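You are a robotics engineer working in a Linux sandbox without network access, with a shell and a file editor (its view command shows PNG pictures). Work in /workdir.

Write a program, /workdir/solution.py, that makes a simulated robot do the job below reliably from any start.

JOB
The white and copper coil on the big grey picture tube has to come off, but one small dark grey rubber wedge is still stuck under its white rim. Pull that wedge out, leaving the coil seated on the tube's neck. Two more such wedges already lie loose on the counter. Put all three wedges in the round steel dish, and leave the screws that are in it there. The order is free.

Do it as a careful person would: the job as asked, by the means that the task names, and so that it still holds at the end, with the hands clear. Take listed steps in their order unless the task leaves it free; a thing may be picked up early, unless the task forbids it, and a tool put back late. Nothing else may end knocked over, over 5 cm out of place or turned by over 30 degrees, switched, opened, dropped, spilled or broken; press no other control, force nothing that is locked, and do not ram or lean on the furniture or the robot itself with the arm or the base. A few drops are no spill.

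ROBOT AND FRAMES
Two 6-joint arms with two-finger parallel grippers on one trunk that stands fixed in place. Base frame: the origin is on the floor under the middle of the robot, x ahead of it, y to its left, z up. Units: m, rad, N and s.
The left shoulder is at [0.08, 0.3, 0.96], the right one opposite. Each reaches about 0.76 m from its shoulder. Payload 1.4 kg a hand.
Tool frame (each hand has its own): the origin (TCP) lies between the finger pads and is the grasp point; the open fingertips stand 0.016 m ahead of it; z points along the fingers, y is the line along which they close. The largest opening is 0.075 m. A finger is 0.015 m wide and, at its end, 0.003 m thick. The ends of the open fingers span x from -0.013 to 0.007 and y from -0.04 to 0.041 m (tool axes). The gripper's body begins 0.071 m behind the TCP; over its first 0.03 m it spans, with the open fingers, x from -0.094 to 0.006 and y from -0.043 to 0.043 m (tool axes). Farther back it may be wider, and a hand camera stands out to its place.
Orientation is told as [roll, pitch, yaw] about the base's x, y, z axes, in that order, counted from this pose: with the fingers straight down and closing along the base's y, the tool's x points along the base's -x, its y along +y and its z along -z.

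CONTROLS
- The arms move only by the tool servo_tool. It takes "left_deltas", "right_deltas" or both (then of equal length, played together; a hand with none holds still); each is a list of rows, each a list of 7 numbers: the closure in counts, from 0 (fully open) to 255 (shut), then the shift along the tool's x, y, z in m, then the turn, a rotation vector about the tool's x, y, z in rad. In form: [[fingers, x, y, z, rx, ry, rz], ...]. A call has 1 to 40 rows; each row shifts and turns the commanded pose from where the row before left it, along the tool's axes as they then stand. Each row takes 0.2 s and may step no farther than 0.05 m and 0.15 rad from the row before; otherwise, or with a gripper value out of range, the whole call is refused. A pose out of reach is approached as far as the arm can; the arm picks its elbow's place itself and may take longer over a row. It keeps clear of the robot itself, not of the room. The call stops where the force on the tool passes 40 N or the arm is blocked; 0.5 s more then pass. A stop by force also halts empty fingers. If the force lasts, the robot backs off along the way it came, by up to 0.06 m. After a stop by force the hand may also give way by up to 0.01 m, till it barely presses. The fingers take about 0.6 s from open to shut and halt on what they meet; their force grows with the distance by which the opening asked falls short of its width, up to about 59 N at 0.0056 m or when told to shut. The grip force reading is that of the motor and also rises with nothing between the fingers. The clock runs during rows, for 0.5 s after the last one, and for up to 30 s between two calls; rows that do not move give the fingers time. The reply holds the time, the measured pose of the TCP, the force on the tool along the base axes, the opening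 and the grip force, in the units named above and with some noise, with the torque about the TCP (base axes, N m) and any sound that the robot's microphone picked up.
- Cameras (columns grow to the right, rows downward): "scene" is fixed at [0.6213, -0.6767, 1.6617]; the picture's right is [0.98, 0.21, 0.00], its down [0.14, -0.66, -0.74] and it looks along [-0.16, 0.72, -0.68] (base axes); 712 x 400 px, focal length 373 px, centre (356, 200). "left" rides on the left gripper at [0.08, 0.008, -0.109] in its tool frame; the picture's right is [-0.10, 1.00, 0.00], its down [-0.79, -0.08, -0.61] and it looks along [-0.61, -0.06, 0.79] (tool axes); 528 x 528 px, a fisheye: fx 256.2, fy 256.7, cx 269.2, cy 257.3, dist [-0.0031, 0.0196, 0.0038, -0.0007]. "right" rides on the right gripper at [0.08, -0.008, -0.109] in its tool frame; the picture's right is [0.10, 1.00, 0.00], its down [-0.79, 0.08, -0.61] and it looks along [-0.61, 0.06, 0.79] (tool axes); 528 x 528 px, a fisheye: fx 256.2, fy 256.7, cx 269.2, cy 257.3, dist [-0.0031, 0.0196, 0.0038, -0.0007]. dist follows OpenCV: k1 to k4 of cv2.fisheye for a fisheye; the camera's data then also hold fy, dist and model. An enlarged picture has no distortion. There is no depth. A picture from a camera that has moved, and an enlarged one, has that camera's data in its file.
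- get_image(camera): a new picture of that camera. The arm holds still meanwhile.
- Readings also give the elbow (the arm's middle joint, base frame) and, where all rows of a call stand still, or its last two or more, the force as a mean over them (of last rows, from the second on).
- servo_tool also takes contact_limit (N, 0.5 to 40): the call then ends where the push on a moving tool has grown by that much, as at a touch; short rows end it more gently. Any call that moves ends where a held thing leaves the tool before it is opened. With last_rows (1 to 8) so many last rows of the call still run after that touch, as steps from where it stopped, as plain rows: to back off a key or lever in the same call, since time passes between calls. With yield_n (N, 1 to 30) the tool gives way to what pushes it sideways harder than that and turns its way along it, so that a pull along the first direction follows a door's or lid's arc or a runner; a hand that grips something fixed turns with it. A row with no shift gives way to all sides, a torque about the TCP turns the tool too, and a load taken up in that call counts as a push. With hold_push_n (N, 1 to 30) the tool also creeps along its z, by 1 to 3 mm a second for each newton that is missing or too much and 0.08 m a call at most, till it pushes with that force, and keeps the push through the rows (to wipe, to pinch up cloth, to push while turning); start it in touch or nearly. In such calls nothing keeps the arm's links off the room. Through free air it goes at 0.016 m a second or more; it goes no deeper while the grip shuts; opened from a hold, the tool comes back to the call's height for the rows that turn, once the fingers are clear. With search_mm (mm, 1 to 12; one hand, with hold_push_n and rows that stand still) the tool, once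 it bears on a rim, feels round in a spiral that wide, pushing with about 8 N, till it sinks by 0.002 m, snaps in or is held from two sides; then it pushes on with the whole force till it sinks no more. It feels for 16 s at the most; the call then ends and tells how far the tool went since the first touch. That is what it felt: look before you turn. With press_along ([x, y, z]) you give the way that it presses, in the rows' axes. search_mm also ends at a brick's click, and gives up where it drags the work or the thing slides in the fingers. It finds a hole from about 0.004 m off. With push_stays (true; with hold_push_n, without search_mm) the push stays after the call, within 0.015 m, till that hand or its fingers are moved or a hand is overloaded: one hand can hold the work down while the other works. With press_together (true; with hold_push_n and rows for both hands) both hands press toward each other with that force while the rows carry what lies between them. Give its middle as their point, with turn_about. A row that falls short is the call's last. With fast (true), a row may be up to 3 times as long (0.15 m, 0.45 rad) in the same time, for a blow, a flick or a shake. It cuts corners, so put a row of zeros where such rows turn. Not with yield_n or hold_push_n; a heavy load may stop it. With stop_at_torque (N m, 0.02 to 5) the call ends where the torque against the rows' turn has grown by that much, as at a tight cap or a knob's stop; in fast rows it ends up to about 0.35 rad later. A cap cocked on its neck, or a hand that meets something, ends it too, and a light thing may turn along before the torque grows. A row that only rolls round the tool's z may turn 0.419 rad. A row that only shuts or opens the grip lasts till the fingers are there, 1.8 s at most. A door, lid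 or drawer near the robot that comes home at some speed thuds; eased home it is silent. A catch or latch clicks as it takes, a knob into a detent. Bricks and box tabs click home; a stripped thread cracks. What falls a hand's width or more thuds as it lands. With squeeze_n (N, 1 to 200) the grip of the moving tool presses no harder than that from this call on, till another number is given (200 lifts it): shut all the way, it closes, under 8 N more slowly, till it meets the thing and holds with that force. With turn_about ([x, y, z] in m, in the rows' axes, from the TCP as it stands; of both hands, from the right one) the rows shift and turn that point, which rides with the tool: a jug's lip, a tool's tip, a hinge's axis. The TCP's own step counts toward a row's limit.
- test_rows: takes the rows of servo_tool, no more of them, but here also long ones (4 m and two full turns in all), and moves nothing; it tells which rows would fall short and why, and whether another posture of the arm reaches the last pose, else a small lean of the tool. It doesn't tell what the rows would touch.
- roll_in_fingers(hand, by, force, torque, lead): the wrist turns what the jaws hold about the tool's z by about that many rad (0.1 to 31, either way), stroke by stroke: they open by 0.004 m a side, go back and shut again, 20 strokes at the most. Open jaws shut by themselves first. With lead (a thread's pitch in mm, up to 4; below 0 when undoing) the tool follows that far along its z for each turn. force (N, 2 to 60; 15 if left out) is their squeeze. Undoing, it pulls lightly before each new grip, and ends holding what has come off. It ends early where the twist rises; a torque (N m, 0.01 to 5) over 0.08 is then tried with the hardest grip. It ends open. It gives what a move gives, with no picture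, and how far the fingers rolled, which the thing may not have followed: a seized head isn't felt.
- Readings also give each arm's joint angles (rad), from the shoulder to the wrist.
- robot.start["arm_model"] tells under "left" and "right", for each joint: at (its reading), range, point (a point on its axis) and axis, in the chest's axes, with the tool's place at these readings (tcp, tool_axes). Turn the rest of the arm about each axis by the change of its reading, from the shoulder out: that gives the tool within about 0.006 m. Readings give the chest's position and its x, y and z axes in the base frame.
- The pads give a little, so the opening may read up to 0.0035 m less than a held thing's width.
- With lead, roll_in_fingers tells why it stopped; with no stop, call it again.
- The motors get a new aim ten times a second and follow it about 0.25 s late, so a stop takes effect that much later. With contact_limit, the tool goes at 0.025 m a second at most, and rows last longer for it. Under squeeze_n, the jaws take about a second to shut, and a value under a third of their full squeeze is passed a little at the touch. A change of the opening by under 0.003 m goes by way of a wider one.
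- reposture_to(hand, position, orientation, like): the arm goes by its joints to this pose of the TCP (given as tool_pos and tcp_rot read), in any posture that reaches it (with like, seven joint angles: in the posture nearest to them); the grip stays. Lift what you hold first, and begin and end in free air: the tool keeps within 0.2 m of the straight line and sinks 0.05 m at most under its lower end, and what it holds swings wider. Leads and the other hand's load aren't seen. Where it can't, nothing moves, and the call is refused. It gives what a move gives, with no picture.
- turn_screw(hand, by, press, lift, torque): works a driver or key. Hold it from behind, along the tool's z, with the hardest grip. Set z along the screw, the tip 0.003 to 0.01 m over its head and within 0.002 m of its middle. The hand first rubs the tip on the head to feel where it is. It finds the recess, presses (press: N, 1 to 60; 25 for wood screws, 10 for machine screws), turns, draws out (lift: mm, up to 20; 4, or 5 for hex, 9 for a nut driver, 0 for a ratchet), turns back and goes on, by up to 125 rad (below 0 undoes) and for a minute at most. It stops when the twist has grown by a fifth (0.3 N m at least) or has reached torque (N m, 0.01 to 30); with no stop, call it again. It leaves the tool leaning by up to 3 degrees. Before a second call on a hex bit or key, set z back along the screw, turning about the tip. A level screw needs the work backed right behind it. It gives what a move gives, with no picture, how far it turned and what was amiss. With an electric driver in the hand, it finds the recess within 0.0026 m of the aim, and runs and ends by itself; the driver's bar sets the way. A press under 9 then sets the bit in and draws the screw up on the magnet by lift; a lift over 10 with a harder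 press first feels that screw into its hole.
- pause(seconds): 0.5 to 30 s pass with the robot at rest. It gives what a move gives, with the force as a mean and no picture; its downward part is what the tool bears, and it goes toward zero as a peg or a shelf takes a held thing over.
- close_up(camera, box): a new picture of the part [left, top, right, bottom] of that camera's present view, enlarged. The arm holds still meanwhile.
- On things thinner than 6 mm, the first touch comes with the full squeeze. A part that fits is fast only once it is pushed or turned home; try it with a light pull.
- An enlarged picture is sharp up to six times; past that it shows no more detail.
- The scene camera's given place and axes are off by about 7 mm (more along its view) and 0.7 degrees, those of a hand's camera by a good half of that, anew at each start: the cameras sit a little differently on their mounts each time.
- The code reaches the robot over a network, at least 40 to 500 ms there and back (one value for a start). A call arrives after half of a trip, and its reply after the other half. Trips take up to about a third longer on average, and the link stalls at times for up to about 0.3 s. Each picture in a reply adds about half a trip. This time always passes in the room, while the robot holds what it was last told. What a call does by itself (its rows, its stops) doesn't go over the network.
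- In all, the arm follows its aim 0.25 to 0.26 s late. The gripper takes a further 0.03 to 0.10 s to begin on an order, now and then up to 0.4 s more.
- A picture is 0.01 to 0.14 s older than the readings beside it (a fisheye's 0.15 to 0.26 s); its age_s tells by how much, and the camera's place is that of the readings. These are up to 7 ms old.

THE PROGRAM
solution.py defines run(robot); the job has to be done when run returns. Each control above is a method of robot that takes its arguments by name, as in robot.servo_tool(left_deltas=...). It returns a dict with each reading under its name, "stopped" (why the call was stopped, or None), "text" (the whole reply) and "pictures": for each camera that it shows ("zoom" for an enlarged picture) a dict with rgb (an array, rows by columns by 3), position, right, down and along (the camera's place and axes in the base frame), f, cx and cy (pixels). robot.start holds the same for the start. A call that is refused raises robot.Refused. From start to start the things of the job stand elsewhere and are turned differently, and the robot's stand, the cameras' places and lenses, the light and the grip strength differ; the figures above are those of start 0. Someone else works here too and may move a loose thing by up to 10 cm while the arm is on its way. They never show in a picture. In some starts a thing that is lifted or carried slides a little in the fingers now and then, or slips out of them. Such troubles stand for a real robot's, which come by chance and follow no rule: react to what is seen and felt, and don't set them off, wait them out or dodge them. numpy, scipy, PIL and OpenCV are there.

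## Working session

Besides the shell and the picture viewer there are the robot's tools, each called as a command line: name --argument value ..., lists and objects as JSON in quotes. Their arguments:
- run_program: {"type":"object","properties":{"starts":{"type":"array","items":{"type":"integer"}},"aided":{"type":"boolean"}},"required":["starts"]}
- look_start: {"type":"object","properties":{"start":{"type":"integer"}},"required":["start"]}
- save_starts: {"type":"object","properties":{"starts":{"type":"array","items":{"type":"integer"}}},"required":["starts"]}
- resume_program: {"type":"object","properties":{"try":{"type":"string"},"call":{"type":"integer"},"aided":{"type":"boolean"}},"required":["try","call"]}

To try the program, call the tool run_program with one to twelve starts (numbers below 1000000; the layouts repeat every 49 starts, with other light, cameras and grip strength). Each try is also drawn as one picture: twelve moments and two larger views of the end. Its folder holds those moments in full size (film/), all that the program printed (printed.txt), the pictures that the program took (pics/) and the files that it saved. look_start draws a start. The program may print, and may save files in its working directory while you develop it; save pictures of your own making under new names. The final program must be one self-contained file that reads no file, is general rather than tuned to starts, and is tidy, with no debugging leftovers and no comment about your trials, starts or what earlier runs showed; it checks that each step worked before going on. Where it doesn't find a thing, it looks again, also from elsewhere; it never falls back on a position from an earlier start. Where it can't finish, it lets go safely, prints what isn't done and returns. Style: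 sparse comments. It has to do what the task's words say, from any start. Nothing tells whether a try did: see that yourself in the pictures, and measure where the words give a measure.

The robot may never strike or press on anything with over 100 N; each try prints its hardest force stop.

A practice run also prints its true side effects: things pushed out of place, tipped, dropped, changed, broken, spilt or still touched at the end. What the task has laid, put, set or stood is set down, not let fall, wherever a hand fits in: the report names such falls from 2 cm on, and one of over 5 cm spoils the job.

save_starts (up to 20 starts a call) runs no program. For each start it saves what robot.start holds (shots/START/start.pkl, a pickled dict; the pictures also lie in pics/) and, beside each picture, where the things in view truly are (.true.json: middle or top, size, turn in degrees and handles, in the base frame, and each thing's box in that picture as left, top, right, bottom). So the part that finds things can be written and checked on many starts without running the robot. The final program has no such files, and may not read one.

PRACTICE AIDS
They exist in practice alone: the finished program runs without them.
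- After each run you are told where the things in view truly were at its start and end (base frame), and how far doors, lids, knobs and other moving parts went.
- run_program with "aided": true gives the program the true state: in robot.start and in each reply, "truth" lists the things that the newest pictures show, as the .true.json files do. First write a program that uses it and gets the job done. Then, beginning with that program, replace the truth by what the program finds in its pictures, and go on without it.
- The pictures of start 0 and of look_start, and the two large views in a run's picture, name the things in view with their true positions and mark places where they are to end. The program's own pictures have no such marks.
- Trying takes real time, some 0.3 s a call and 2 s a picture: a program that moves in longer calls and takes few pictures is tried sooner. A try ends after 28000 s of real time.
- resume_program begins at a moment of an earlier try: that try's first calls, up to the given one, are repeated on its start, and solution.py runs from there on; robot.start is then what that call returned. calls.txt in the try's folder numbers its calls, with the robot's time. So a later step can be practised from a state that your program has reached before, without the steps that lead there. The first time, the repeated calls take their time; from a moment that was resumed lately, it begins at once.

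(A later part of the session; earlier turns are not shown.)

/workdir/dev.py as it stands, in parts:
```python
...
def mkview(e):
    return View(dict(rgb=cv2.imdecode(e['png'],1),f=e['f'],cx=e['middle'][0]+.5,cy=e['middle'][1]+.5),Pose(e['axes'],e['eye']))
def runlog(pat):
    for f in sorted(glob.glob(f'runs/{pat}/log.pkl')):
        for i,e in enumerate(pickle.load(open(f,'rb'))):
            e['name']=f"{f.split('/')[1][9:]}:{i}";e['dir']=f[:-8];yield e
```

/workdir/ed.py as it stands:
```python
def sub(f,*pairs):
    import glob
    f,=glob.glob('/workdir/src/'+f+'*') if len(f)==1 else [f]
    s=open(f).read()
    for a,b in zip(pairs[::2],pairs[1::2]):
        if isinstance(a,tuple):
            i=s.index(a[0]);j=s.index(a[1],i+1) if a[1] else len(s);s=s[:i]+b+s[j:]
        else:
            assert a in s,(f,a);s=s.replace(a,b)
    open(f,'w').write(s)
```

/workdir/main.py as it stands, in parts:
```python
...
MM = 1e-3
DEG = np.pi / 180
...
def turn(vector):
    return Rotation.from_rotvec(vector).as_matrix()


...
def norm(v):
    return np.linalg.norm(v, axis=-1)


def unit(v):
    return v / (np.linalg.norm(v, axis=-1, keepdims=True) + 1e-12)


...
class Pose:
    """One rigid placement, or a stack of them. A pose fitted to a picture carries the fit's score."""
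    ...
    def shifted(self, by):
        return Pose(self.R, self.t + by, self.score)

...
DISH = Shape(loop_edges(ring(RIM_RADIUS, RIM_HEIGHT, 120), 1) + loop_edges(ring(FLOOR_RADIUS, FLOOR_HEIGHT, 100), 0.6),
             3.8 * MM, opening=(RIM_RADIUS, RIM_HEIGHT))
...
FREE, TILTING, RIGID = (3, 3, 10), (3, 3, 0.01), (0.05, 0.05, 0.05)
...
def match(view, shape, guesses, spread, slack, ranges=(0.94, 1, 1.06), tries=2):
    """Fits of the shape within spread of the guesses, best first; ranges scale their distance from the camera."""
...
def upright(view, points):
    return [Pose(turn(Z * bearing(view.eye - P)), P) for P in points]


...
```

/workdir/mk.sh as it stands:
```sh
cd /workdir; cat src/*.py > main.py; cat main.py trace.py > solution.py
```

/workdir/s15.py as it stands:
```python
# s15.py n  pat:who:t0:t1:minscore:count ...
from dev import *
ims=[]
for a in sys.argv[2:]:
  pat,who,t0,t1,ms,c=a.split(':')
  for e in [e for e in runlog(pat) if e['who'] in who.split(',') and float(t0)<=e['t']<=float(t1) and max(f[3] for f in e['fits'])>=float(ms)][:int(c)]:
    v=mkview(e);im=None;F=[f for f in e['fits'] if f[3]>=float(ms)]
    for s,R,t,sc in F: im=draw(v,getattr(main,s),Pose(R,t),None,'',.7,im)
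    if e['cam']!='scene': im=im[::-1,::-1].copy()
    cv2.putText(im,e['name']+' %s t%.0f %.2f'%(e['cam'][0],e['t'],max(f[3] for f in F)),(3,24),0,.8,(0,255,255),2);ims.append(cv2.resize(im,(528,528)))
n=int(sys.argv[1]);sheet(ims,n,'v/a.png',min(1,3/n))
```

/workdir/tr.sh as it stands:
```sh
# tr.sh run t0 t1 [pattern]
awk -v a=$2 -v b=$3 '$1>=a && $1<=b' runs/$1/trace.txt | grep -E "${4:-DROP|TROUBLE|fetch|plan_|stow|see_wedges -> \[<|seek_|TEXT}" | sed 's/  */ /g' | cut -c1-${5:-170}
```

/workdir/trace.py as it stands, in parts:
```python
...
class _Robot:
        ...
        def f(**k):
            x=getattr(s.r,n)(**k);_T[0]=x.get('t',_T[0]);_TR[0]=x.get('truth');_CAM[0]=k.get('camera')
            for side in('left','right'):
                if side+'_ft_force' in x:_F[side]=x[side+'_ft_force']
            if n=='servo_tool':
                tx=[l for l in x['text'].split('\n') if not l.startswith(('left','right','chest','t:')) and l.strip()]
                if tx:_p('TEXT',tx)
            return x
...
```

```bash
cd /workdir && cat runs/025*/trace.txt | grep -E "refold" | sed 's/  */ /g' | head -12; cat runs/025*/trace.txt | grep -E "distance" | awk '$4<0.12' | sed 's/  */ /g' | tr '\n' ';'; echo; sh tr.sh 025_start94 85 260 'DROP|TROUBLE|fetch|plan_|see_again'
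```

```text
 82.5 refold right pad [ 0.377 -0.256 1.198] lag [-1. 0. 1.]
 84.7 refold left pad [0.517 0.178 1.041] lag [-1. 0. 5.]
114.8 refold right pad [ 0.563 -0.281 0.966] lag [-0. -1. -0.]
116.7 refold left pad [0.413 0.171 1.157] lag [-1. 0. 2.]
279.4 refold right pad [ 0.58 -0.251 0.966] lag [1. 1. 8.]
281.3 refold left pad [0.38 0.328 1.19 ] lag [-0. 0. 0.]
 88.0 refold right pad [ 0.377 -0.249 1.204] lag [-1. -0. 2.]
 90.9 refold left pad [0.527 0.011 1.028] lag [-1. 0. 4.]
161.9 refold right pad [ 0.54 -0.195 1.003] lag [-2. 0. 3.]
172.5 refold left pad [0.418 0.17 1.163] lag [-0. -0. -0.]
111.9 refold right pad [ 0.376 -0.252 1.203] lag [-0. 0. 1.]
114.9 refold left pad [0.57 0.069 1.045] lag [-1. 0. 3.]
 95.1 distance left 0.053;124.8 distance left 0.095;154.5 distance left 0.094;100.8 distance left 0.048;113.6 distance left 0.027;
 89.0 DROP [0.627 0.114 1.065]
 92.4 TROUBLE play the wedge is not in the fingers
105.9 fetch <[ 0.652 -0.178 0.906] [-10. 0. -0.] 0.55>
105.9 plan_grasp right -> plan(right cost 2.0 pad [ 0.657 -0.179 0.909] [-11. 33. 8.] open 43 room 9.7 el 0.36 None)
130.2 see_again 0.60 offset [ 14. -14. -4.] pad-w [ 5. -4. 58.]
132.9 see_again 0.00 offset [ 14. -14. -4.] pad-w [ 4. -1. 42.]
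136.7 see_again 0.00 offset [ 14. -14. -4.] pad-w [ 5. -0. 2.]
140.7 TROUBLE play the wedge is not in the fingers
168.7 fetch <[0.526 0.142 0.909] [-69. -0. -90.] 0.49>
168.7 plan_grasp right -> plan(right cost 5.1 pad [0.527 0.14 0.911] [100. 48. -13.] open 37 room 9.5 el 0.34 None)
168.7 plan_grasp left -> plan(left cost 3.1 pad [0.528 0.138 0.91 ] [-59. 36. 11.] open 37 room 7.7 el 1.47 None)
184.2 see_again 0.38 offset [ 12. -10. -15.] pad-w [ -3. -59. -2.]
186.8 see_again 0.35 offset [ 13. -10. -13.] pad-w [ 4. -39. 2.]
190.6 see_again 0.30 offset [ 13. -10. -13.] pad-w [ 6. 2. -1.]
194.6 plan_placing left -> plan(left cost 1.2 pad [ 0.5 -0.149 0.924] [-80. 43. 3.] open 21 room 9.1 el 0.40 None)
209.4 TROUBLE touch_down what the hand goes for is no longer where it was seen
215.8 plan_placing left -> plan(left cost 0.6 pad [ 0.498 -0.146 0.922] [-78. 33. -1.] open 21 room 9.3 el 0.44 None)
221.8 plan_placing left -> plan(left cost 0.9 pad [ 0.499 -0.148 0.924] [-82. 41. 4.] open 21 room 9.3 el 0.46 None)
258.6 fetch <[ 0.615 -0.241 0.906] [-32. 0. -0.] 0.54>
258.6 plan_grasp right -> plan(right cost 0.4 pad [ 0.619 -0.243 0.908] [-30. 27. 3.] open 43 room 11.1 el 0.41 None)
```

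```bash
cd /workdir && for f in runs/02[125]*/trace.txt; do grep -B1 "TROUBLE touch_down" $f | grep -v TROUBLE | sed "s|^|${f:5:12} |; s/  */ /g"; done; cat runs/02[125]*/trace.txt | grep see_dish_again | awk '{print $3}' | sort -n | head -24 | tr '\n' ' '; cat runs/02[125]*/trace.txt | grep -c see_dish_again; python s15.py 3 '025_start94:see_dish_again:205:210:0:3' '025_start94:see_again:130:137:0:3'; sh tr.sh 025_start94 195 216 'play|see_dish|anchor'
```

```text
021_start73/ 197.8 see_again 0.00 offset [ 3. 3. -3.] pad-w [ 4. -1. 36.]
021_start78/ 124.5 see_again 0.00 offset [-2. 5. -8.] pad-w [ 5. -1. 34.]
022_start87/ 122.1 see_again 0.03 offset [ 2. 6. -10.] pad-w [ 2. 1. 24.]
022_start90/ 130.6 see_again 0.00 offset [ 3. -1. -16.] pad-w [ 3. 2. 38.]
022_start94/ 100.8 see_dish_again 0.25 offset [ 29. -6. -17.]
022_start96/ 145.5 see_again 0.00 offset [1. 4. 0.] pad-w [ 4. -2. 36.]
025_start91/ 150.8 see_again 0.00 offset [ 7. 9. -7.] pad-w [ 4. -1. 31.]
025_start94/ 209.4 see_dish_again 0.16 offset [ 29. -10. -17.]
0.16 0.25 0.32 0.34 0.34 0.35 0.35 0.35 0.36 0.37 0.37 0.37 0.38 0.38 0.38 0.38 0.39 0.39 0.39 0.39 0.39 0.39 0.40 0.40 174
198.2 play left pad [0.527 0.139 0.952] [-59. 35. 11.] lag [ 1. -2. 9.] F [-0.2, 0.1, -4.4] gap 11.8
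205.2 play left pad [ 0.502 -0.145 0.985] [-79. 48. 6.] lag [-2. -3. -6.] F [0.0, 1.0, 0.3] gap 11.8
205.2 anchor left 0.44 twist [ 3.6 7.7 -1.7] offset [ 29. -10. -17.]
209.4 play left pad [ 0.5 -0.148 0.945] [-80. 42. 2.] lag [-0. -1. 10.] F [7.9, -6.7, 1.3] gap 11.7
209.4 see_dish_again 0.16 offset [ 29. -10. -17.]
211.0 play right pad [ 0.379 -0.326 1.193] [21. 49. -2.] lag [-1. 0. 1.] F [1.6, 0.0, 0.9] gap 74.9
214.7 play left pad [ 0.5 -0.147 1.003] [-80. 43. 3.] lag [-1. -1. -4.] F [-4.7, 4.4, -2.3] gap 11.7
```

View /workdir/v/a.png

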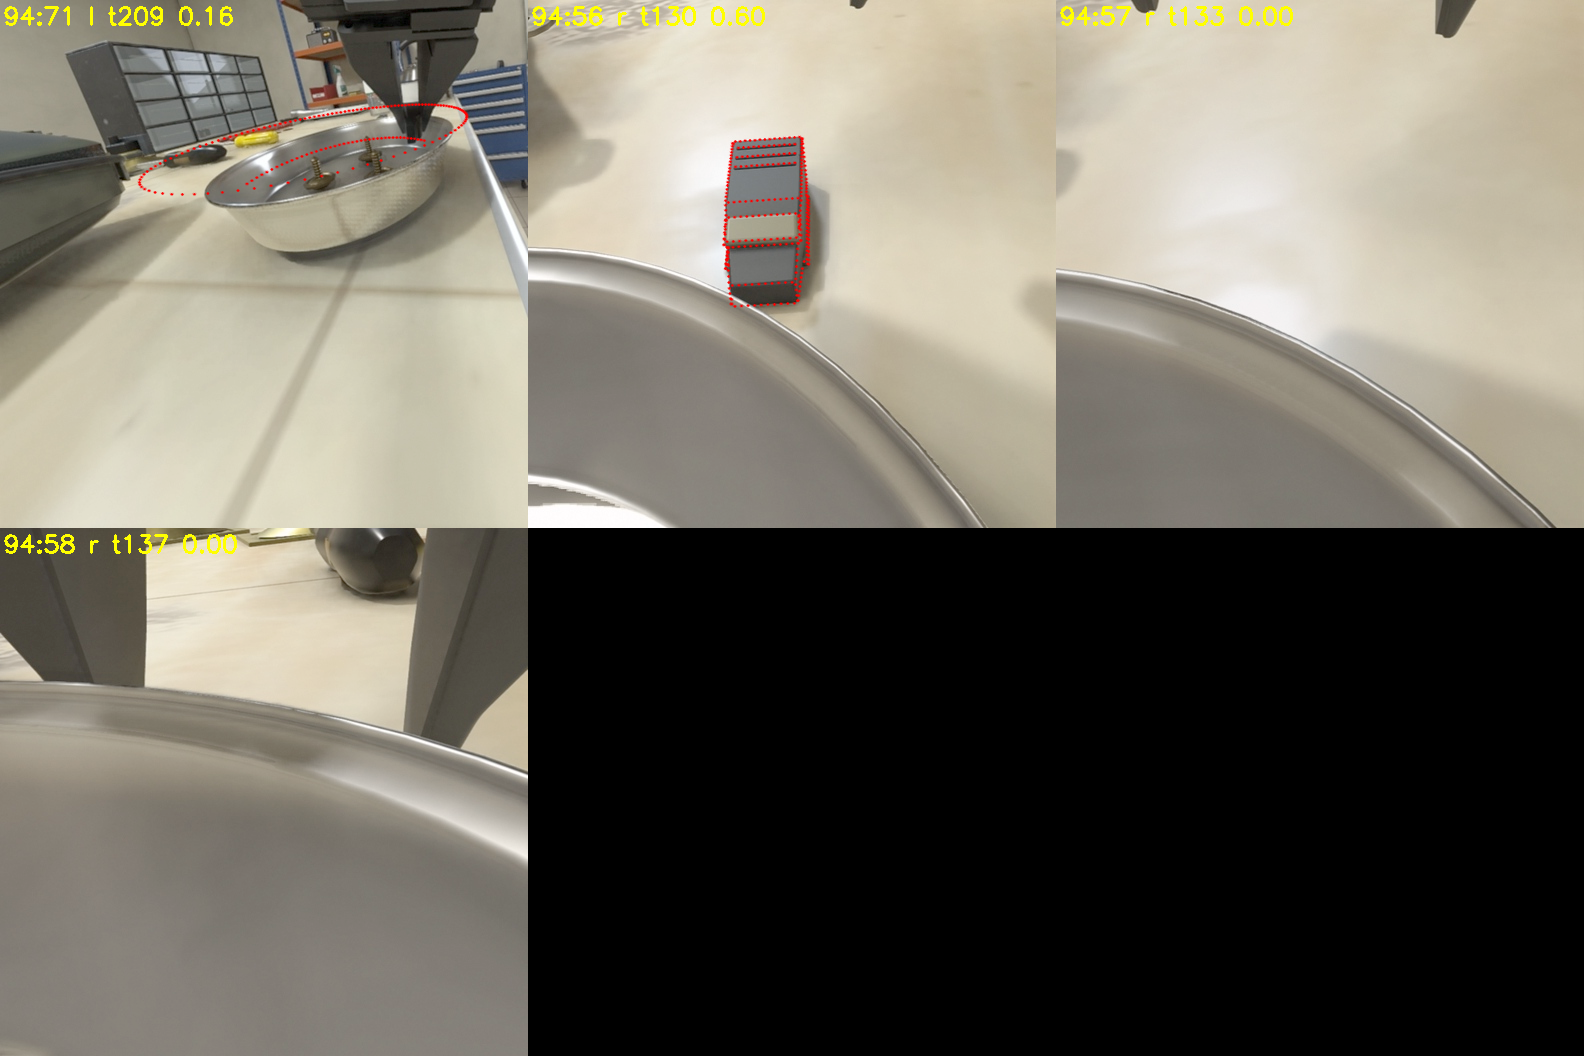

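```bash
cd /workdir && for r in 022_start94 025_start94; do sh tr.sh $r 0 260 'anchor left|plan_placing left|see_dish_again' | head -16; echo; done;  python s15.py 3 '025_start94:see_round:205:206:0:1' '022_start94:see_round:95:100:0:1' '022_start94:see_dish_again:100:101:0:1'
```

```text
 30.8 anchor left 0.58 twist [-2. 2.8 2.2] offset [ 6. -13. -19.]
 39.5 anchor left 0.56 twist [2.2 3.8 3. ] offset [ 17. 0. -18.]
 51.0 anchor left 0.60 twist [-1.3 4. 0. ] offset [ 21. -12. -13.]
 51.0 anchor left 0.60 twist [-1.3 3.9 0.1] offset [ 21. -11. -13.]
 86.9 plan_placing left -> plan(left cost 3.0 pad [ 0.504 -0.137 0.923] [-84. 40. 7.] open 27 room 6.4 el 0.51 None)
 96.8 anchor left 0.45 twist [3.3 7.2 0.2] offset [ 29. -6. -17.]
100.8 see_dish_again 0.25 offset [ 29. -6. -17.]
105.8 plan_placing left -> plan(left cost 2.4 pad [ 0.503 -0.142 0.922] [-60. 32. -2.] open 27 room 6.8 el 0.38 None)
110.7 anchor left 0.48 twist [1.5 4.4 1.8] offset [ 21. 3. -16.]
110.7 plan_placing left -> plan(left cost 3.1 pad [ 0.504 -0.137 0.922] [-79. 38. 6.] open 27 room 6.1 el 0.48 None)
115.7 anchor left 0.54 twist [1.6 4. 1.6] offset [ 19. 1. -17.]
118.3 see_dish_again 0.51 offset [ 16. 3. -16.]
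121.8 see_dish_again 0.51 offset [ 16. 3. -16.]
130.2 anchor left 0.56 twist [1.6 4.9 1.6] offset [ 18. -0. -17.]
185.5 see_dish_again 0.47 offset [ 19. -11. 1.]
189.0 see_dish_again 0.39 offset [ 18. -10. 1.]

 30.4 anchor left 0.60 twist [-1.3 3.8 2. ] offset [ 8. -18. -13.]
 38.3 anchor left 0.58 twist [0.8 5.2 2.8] offset [ 18. -2. -18.]
 49.2 anchor left 0.60 twist [-1.3 4. -0.6] offset [ 22. -14. -13.]
 49.2 anchor left 0.59 twist [-1.9 3. -1. ] offset [ 21. -11. -20.]
 84.9 plan_placing left -> plan(left cost 3.1 pad [ 0.501 -0.143 0.922] [-78. 39. 5.] open 27 room 6.0 el 0.40 None)
194.6 plan_placing left -> plan(left cost 1.2 pad [ 0.5 -0.149 0.924] [-80. 43. 3.] open 21 room 9.1 el 0.40 None)
205.2 anchor left 0.44 twist [ 3.6 7.7 -1.7] offset [ 29. -10. -17.]
209.4 see_dish_again 0.16 offset [ 29. -10. -17.]
215.8 plan_placing left -> plan(left cost 0.6 pad [ 0.498 -0.146 0.922] [-78. 33. -1.] open 21 room 9.3 el 0.44 None)
221.8 anchor left 0.57 twist [1.7 4.5 0.4] offset [ 18. 1. -15.]
221.8 plan_placing left -> plan(left cost 0.9 pad [ 0.499 -0.148 0.924] [-82. 41. 4.] open 21 room 9.3 el 0.46 None)
226.7 anchor left 0.55 twist [2. 4.6 0.2] offset [ 15. -2. -17.]
229.5 see_dish_again 0.49 offset [ 15. -2. -15.]
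233.0 see_dish_again 0.49 offset [ 15. -2. -15.]
241.4 anchor left 0.55 twist [0.9 5.1 0.3] offset [ 19. -1. -18.]
```

View /workdir/v/a.png

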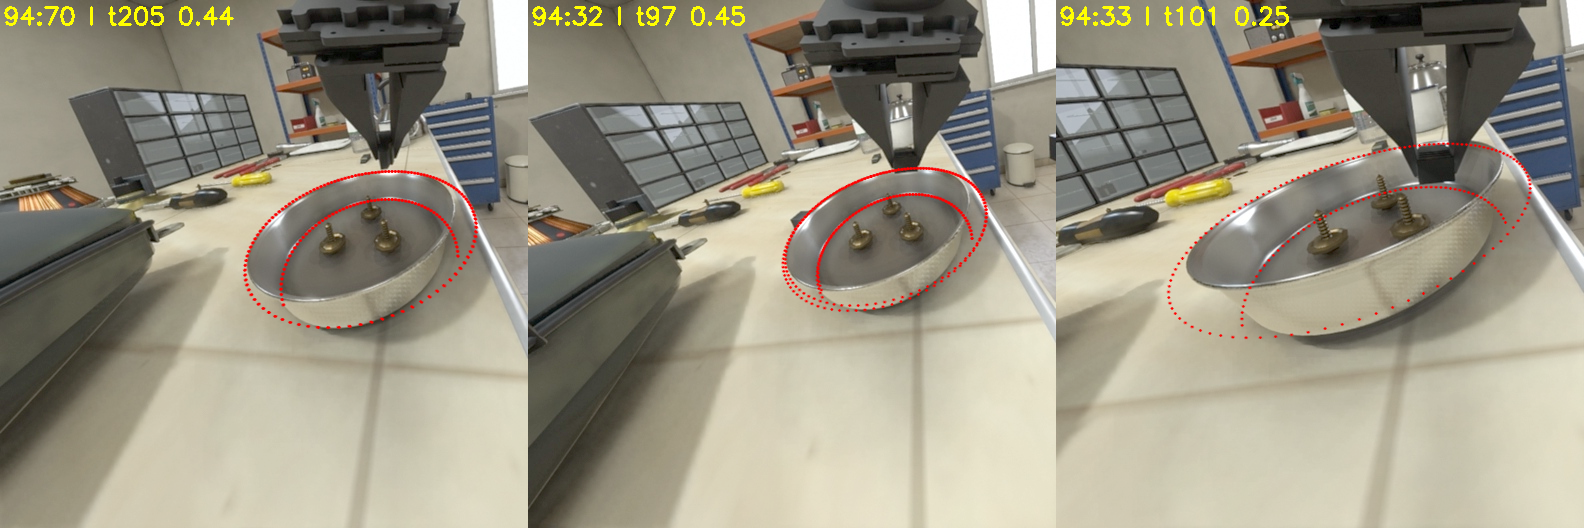

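```bash
cd /workdir && cat > t8.py <<'E'
from dev import *
import time,warnings;warnings.simplefilter('ignore')
def old(view,near,shape=DISH,spread=.06,range_doubt=.09):
    fit, = upright(view, [near])
    for share in (1, 0.4):
        guesses = [Pose(turn((i * X + j * Y) * share * DEG) @ fit.R, fit.t) for i, j in product((-3, 0, 3), repeat=2)]
        fit = match(view, shape, guesses, spread * share, TILTING, 1 + share * range_doubt * np.linspace(-1, 1, 7))[0]
    return fit
def new(view,near,shape=DISH,spread=.06,range_doubt=.09):
    fit, = upright(view, [near])
    for share in (1, 1, 0.4):
        guesses = [Pose(turn((i * X + j * Y) * share * DEG) @ fit.R, fit.t) for i, j in product((-3, 0, 3), repeat=2)]
        fit = match(view, shape, guesses, spread * share, TILTING, 1 + share * range_doubt * np.linspace(-1, 1, 7))[0]
    return fit
def new2(view,near,shape=DISH,spread=.06,range_doubt=.09):
    fit, = upright(view, [near])
    for share in (1, 0.4):
        guesses = [Pose(turn((i * X + j * Y) * share * DEG) @ fit.R, fit.t) for i, j in product((-3, 0, 3), repeat=2)]
        guesses += [fit.shifted(Z * share * rise) for rise in (-0.025,-.015,.015, 0.025)]
        fit = match(view, shape, guesses, spread * share, TILTING, 1 + share * range_doubt * np.linspace(-1, 1, 7))[0]
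    return fit
def new3(view,near,shape=DISH,spread=.06,range_doubt=.09):
    return new2(view,near,range_doubt=max(range_doubt,0.025/norm(near-view.eye)))
rng=np.random.default_rng(1);res=[]
for d in sorted(glob.glob('runs/02[12]_*')):
    L=runlog(d[5:]);dish=np.median([e['fits'][0][2] for e in L if e['who']=='see_dish_again'],0)
    for e in L:
        if e['who']!='see_round' or e['fits'][0][0]!='DISH' or e['eye'][2]>1.07: continue
        v=mkview(e);t=e['fits'][-1][2]
        rows=[[f(v,n) for f in(old,new,new2,new3)] for n in [dish,t+unit(rng.normal(size=3))*.025]]
        best=max(sum(rows,[]),key=lambda f:f.score)
        err=np.array([[norm(f.t-best.t) for f in r] for r in rows]);res.append(err)
        if err[0].max()>.004:print(d,e['t'],(err[0]/MM).round(),[round(f.score,2) for f in rows[0]],((best.t-dish)/MM).round())
res=np.array(res);print(len(res),(res>.005).sum(0))
E
time python t8.py
```

```text
0 0
real	0m0.401s
user	0m0.495s
sys	0m0.059s
```

```bash
cd /workdir && grep -n "def runlog" -A10 dev.py; grep -n chdir dev.py; python - <<'E'
from dev import *
L=runlog('022_start94');print([(e['t'],e['who'],e['fits'][0][0],round(e['eye'][2],3)) for e in L if e['who']=='see_round'])
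E
```

```text
26:def runlog(pat):
27-    for f in sorted(glob.glob(f'runs/{pat}/log.pkl')):
28-        for i,e in enumerate(pickle.load(open(f,'rb'))):
29-            e['name']=f"{f.split('/')[1][9:]}:{i}";e['dir']=f[:-8];yield e
[(14.6, 'see_round', 'DISH', np.float64(1.235)), (21.8, 'see_round', 'DISH', np.float64(1.076)), (30.8, 'see_round', 'DISH', np.float64(1.232)), (30.8, 'see_round', 'DISH', np.float64(1.234)), (39.5, 'see_round', 'DISH', np.float64(1.042)), (51.0, 'see_round', 'DISH', np.float64(1.235)), (51.0, 'see_round', 'MUG', np.float64(1.23)), (51.0, 'see_round', 'MUG', np.float64(1.23)), (51.0, 'see_round', 'BOTTLE', np.float64(1.23)), (51.0, 'see_round', 'BOTTLE', np.float64(1.23)), (51.0, 'see_round', 'MUG', np.float64(1.239)), (51.0, 'see_round', 'MUG', np.float64(1.239)), (51.0, 'see_round', 'BOTTLE', np.float64(1.239)), (51.0, 'see_round', 'BOTTLE', np.float64(1.239)), (51.0, 'see_round', 'DISH', np.float64(1.239)), (96.8, 'see_round', 'DISH', np.float64(1.013)), (110.7, 'see_round', 'DISH', np.float64(1.018)), (115.7, 'see_round', 'DISH', np.float64(1.013)), (130.2, 'see_round', 'DISH', np.float64(1.039)), (146.7, 'see_round', 'DISH', np.float64(1.192)), (182.5, 'see_round', 'DISH', np.float64(1.051)), (200.4, 'see_round', 'DISH', np.float64(1.07)), (209.8, 'see_round', 'DISH', np.float64(1.187)), (243.8, 'see_round', 'DISH', np.float64(1.034)), (259.1, 'see_round', 'DISH', np.float64(1.068))]
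```

```bash
cd /workdir && sed -i 's/L=runlog(d\[5:\])/L=list(runlog(d[5:]))/' t8.py && time python t8.py
```

```text
runs/022_start89 108.5 [15.  0. 15.  0.] [np.float64(0.41), np.float64(0.49), np.float64(0.4), np.float64(0.49)] [ -1. -19.   5.]
runs/022_start89 108.5 [ 5.  0. 16. 15.] [np.float64(0.3), np.float64(0.42), np.float64(0.33), np.float64(0.39)] [ 67. -20.  43.]
runs/022_start89 108.5 [0. 0. 9. 2.] [np.float64(0.48), np.float64(0.5), np.float64(0.4), np.float64(0.48)] [ -2. -17.   5.]
runs/022_start89 108.5 [510. 495. 494. 487.] [np.float64(0.1), np.float64(0.19), np.float64(0.14), np.float64(0.13)] [ 272. -441.    4.]
runs/022_start89 108.5 [1269.  401. 1269.  380.] [0.0, np.float64(0.12), 0.0, np.float64(0.13)] [ 204. -355.   28.]
runs/022_start94 96.8 [0. 0. 9. 3.] [np.float64(0.54), np.float64(0.54), np.float64(0.45), np.float64(0.53)] [ -0. -17.   4.]
146 [[ 4  2  6  3]
 [13 10 13  5]]
real	7m47.442s
user	7m45.477s
sys	0m0.139s
```

```bash
cd /workdir && cat > t8.py <<'E'
from dev import *
import time,warnings;warnings.simplefilter('ignore')
def mk(shares,k,rises=(),n=7):
  def f(view,near,shape=DISH,spread=.06,range_doubt=.09):
    range_doubt=max(range_doubt,k/norm(near-view.eye))
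    fit, = upright(view, [near])
    for share in shares:
        guesses = [Pose(turn((i * X + j * Y) * share * DEG) @ fit.R, fit.t) for i, j in product((-3, 0, 3), repeat=2)]
        guesses += [fit.shifted(Z * share * rise) for rise in rises]
        fit = match(view, shape, guesses, spread * share, TILTING, 1 + share * range_doubt * np.linspace(-1, 1, n))[0]
    return fit
  return f
F=[mk((1,.4),0),mk((1,.4),.028),mk((1,.7,.4),.028),mk((1,.7,.4),.028,(-.02,.02))]
rng=np.random.default_rng(1);res=[]
for d in sorted(glob.glob('runs/02[12]_*'))[int(sys.argv[1])::2]:
    L=list(runlog(d[5:]));dish=np.median([e['fits'][0][2] for e in L if e['who']=='see_dish_again'],0)
    for e in L:
        if e['who']!='see_round' or e['fits'][0][0]!='DISH' or e['eye'][2]>1.035 or e['fits'][-1][3]<.38: continue
        v=mkview(e);t=e['fits'][-1][2]
        if norm(t-dish)>.04: continue
        rows=[[f(v,n) for f in F] for n in [dish]+[t+unit(rng.normal(size=3))*.025 for i in range(3)]]
        best=max(sum(rows,[]),key=lambda f:f.score)
        err=np.array([[norm(f.t-best.t) for f in r] for r in rows]);res.append(err)
        if err[0].max()>.004:print(d,e['t'],(err[0]/MM).round(),np.round([f.score for f in rows[0]],2),((best.t-dish)/MM).round())
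res=np.array(res);print(len(res),(res>.005).sum(0))
E
export OMP_NUM_THREADS=1 OPENBLAS_NUM_THREADS=1; python t8.py 0 > o1.txt & python t8.py 1 > o2.txt; wait; cat o1.txt o2.txt
```

```text
37 [[0 0 0 0]
 [5 4 3 3]
 [9 4 2 1]
 [6 4 1 1]]
runs/022_start89 108.5 [15. 15.  0.  0.] [0.41 0.41 0.49 0.49] [ -1. -19.   5.]
28 [[1 1 0 0]
 [5 5 3 3]
 [5 3 1 0]
 [5 2 0 0]]
```

```bash
cd /workdir && python - <<'E'
from ed import sub
sub('g','''    fit, = upright(view, [near])
    for share in (1, 0.4):
''','''    fit, = upright(view, [near])
    ranges = max(range_doubt, 0.028 / norm(near - view.eye)) * np.linspace(-1, 1, 7)
    for share in (1, 0.7, 0.4):
''','1 + share * range_doubt * np.linspace(-1, 1, 7))[0]','1 + share * ranges)[0]')
E
sh mk.sh; python -c "import solution"
```

```text
(no output)
```

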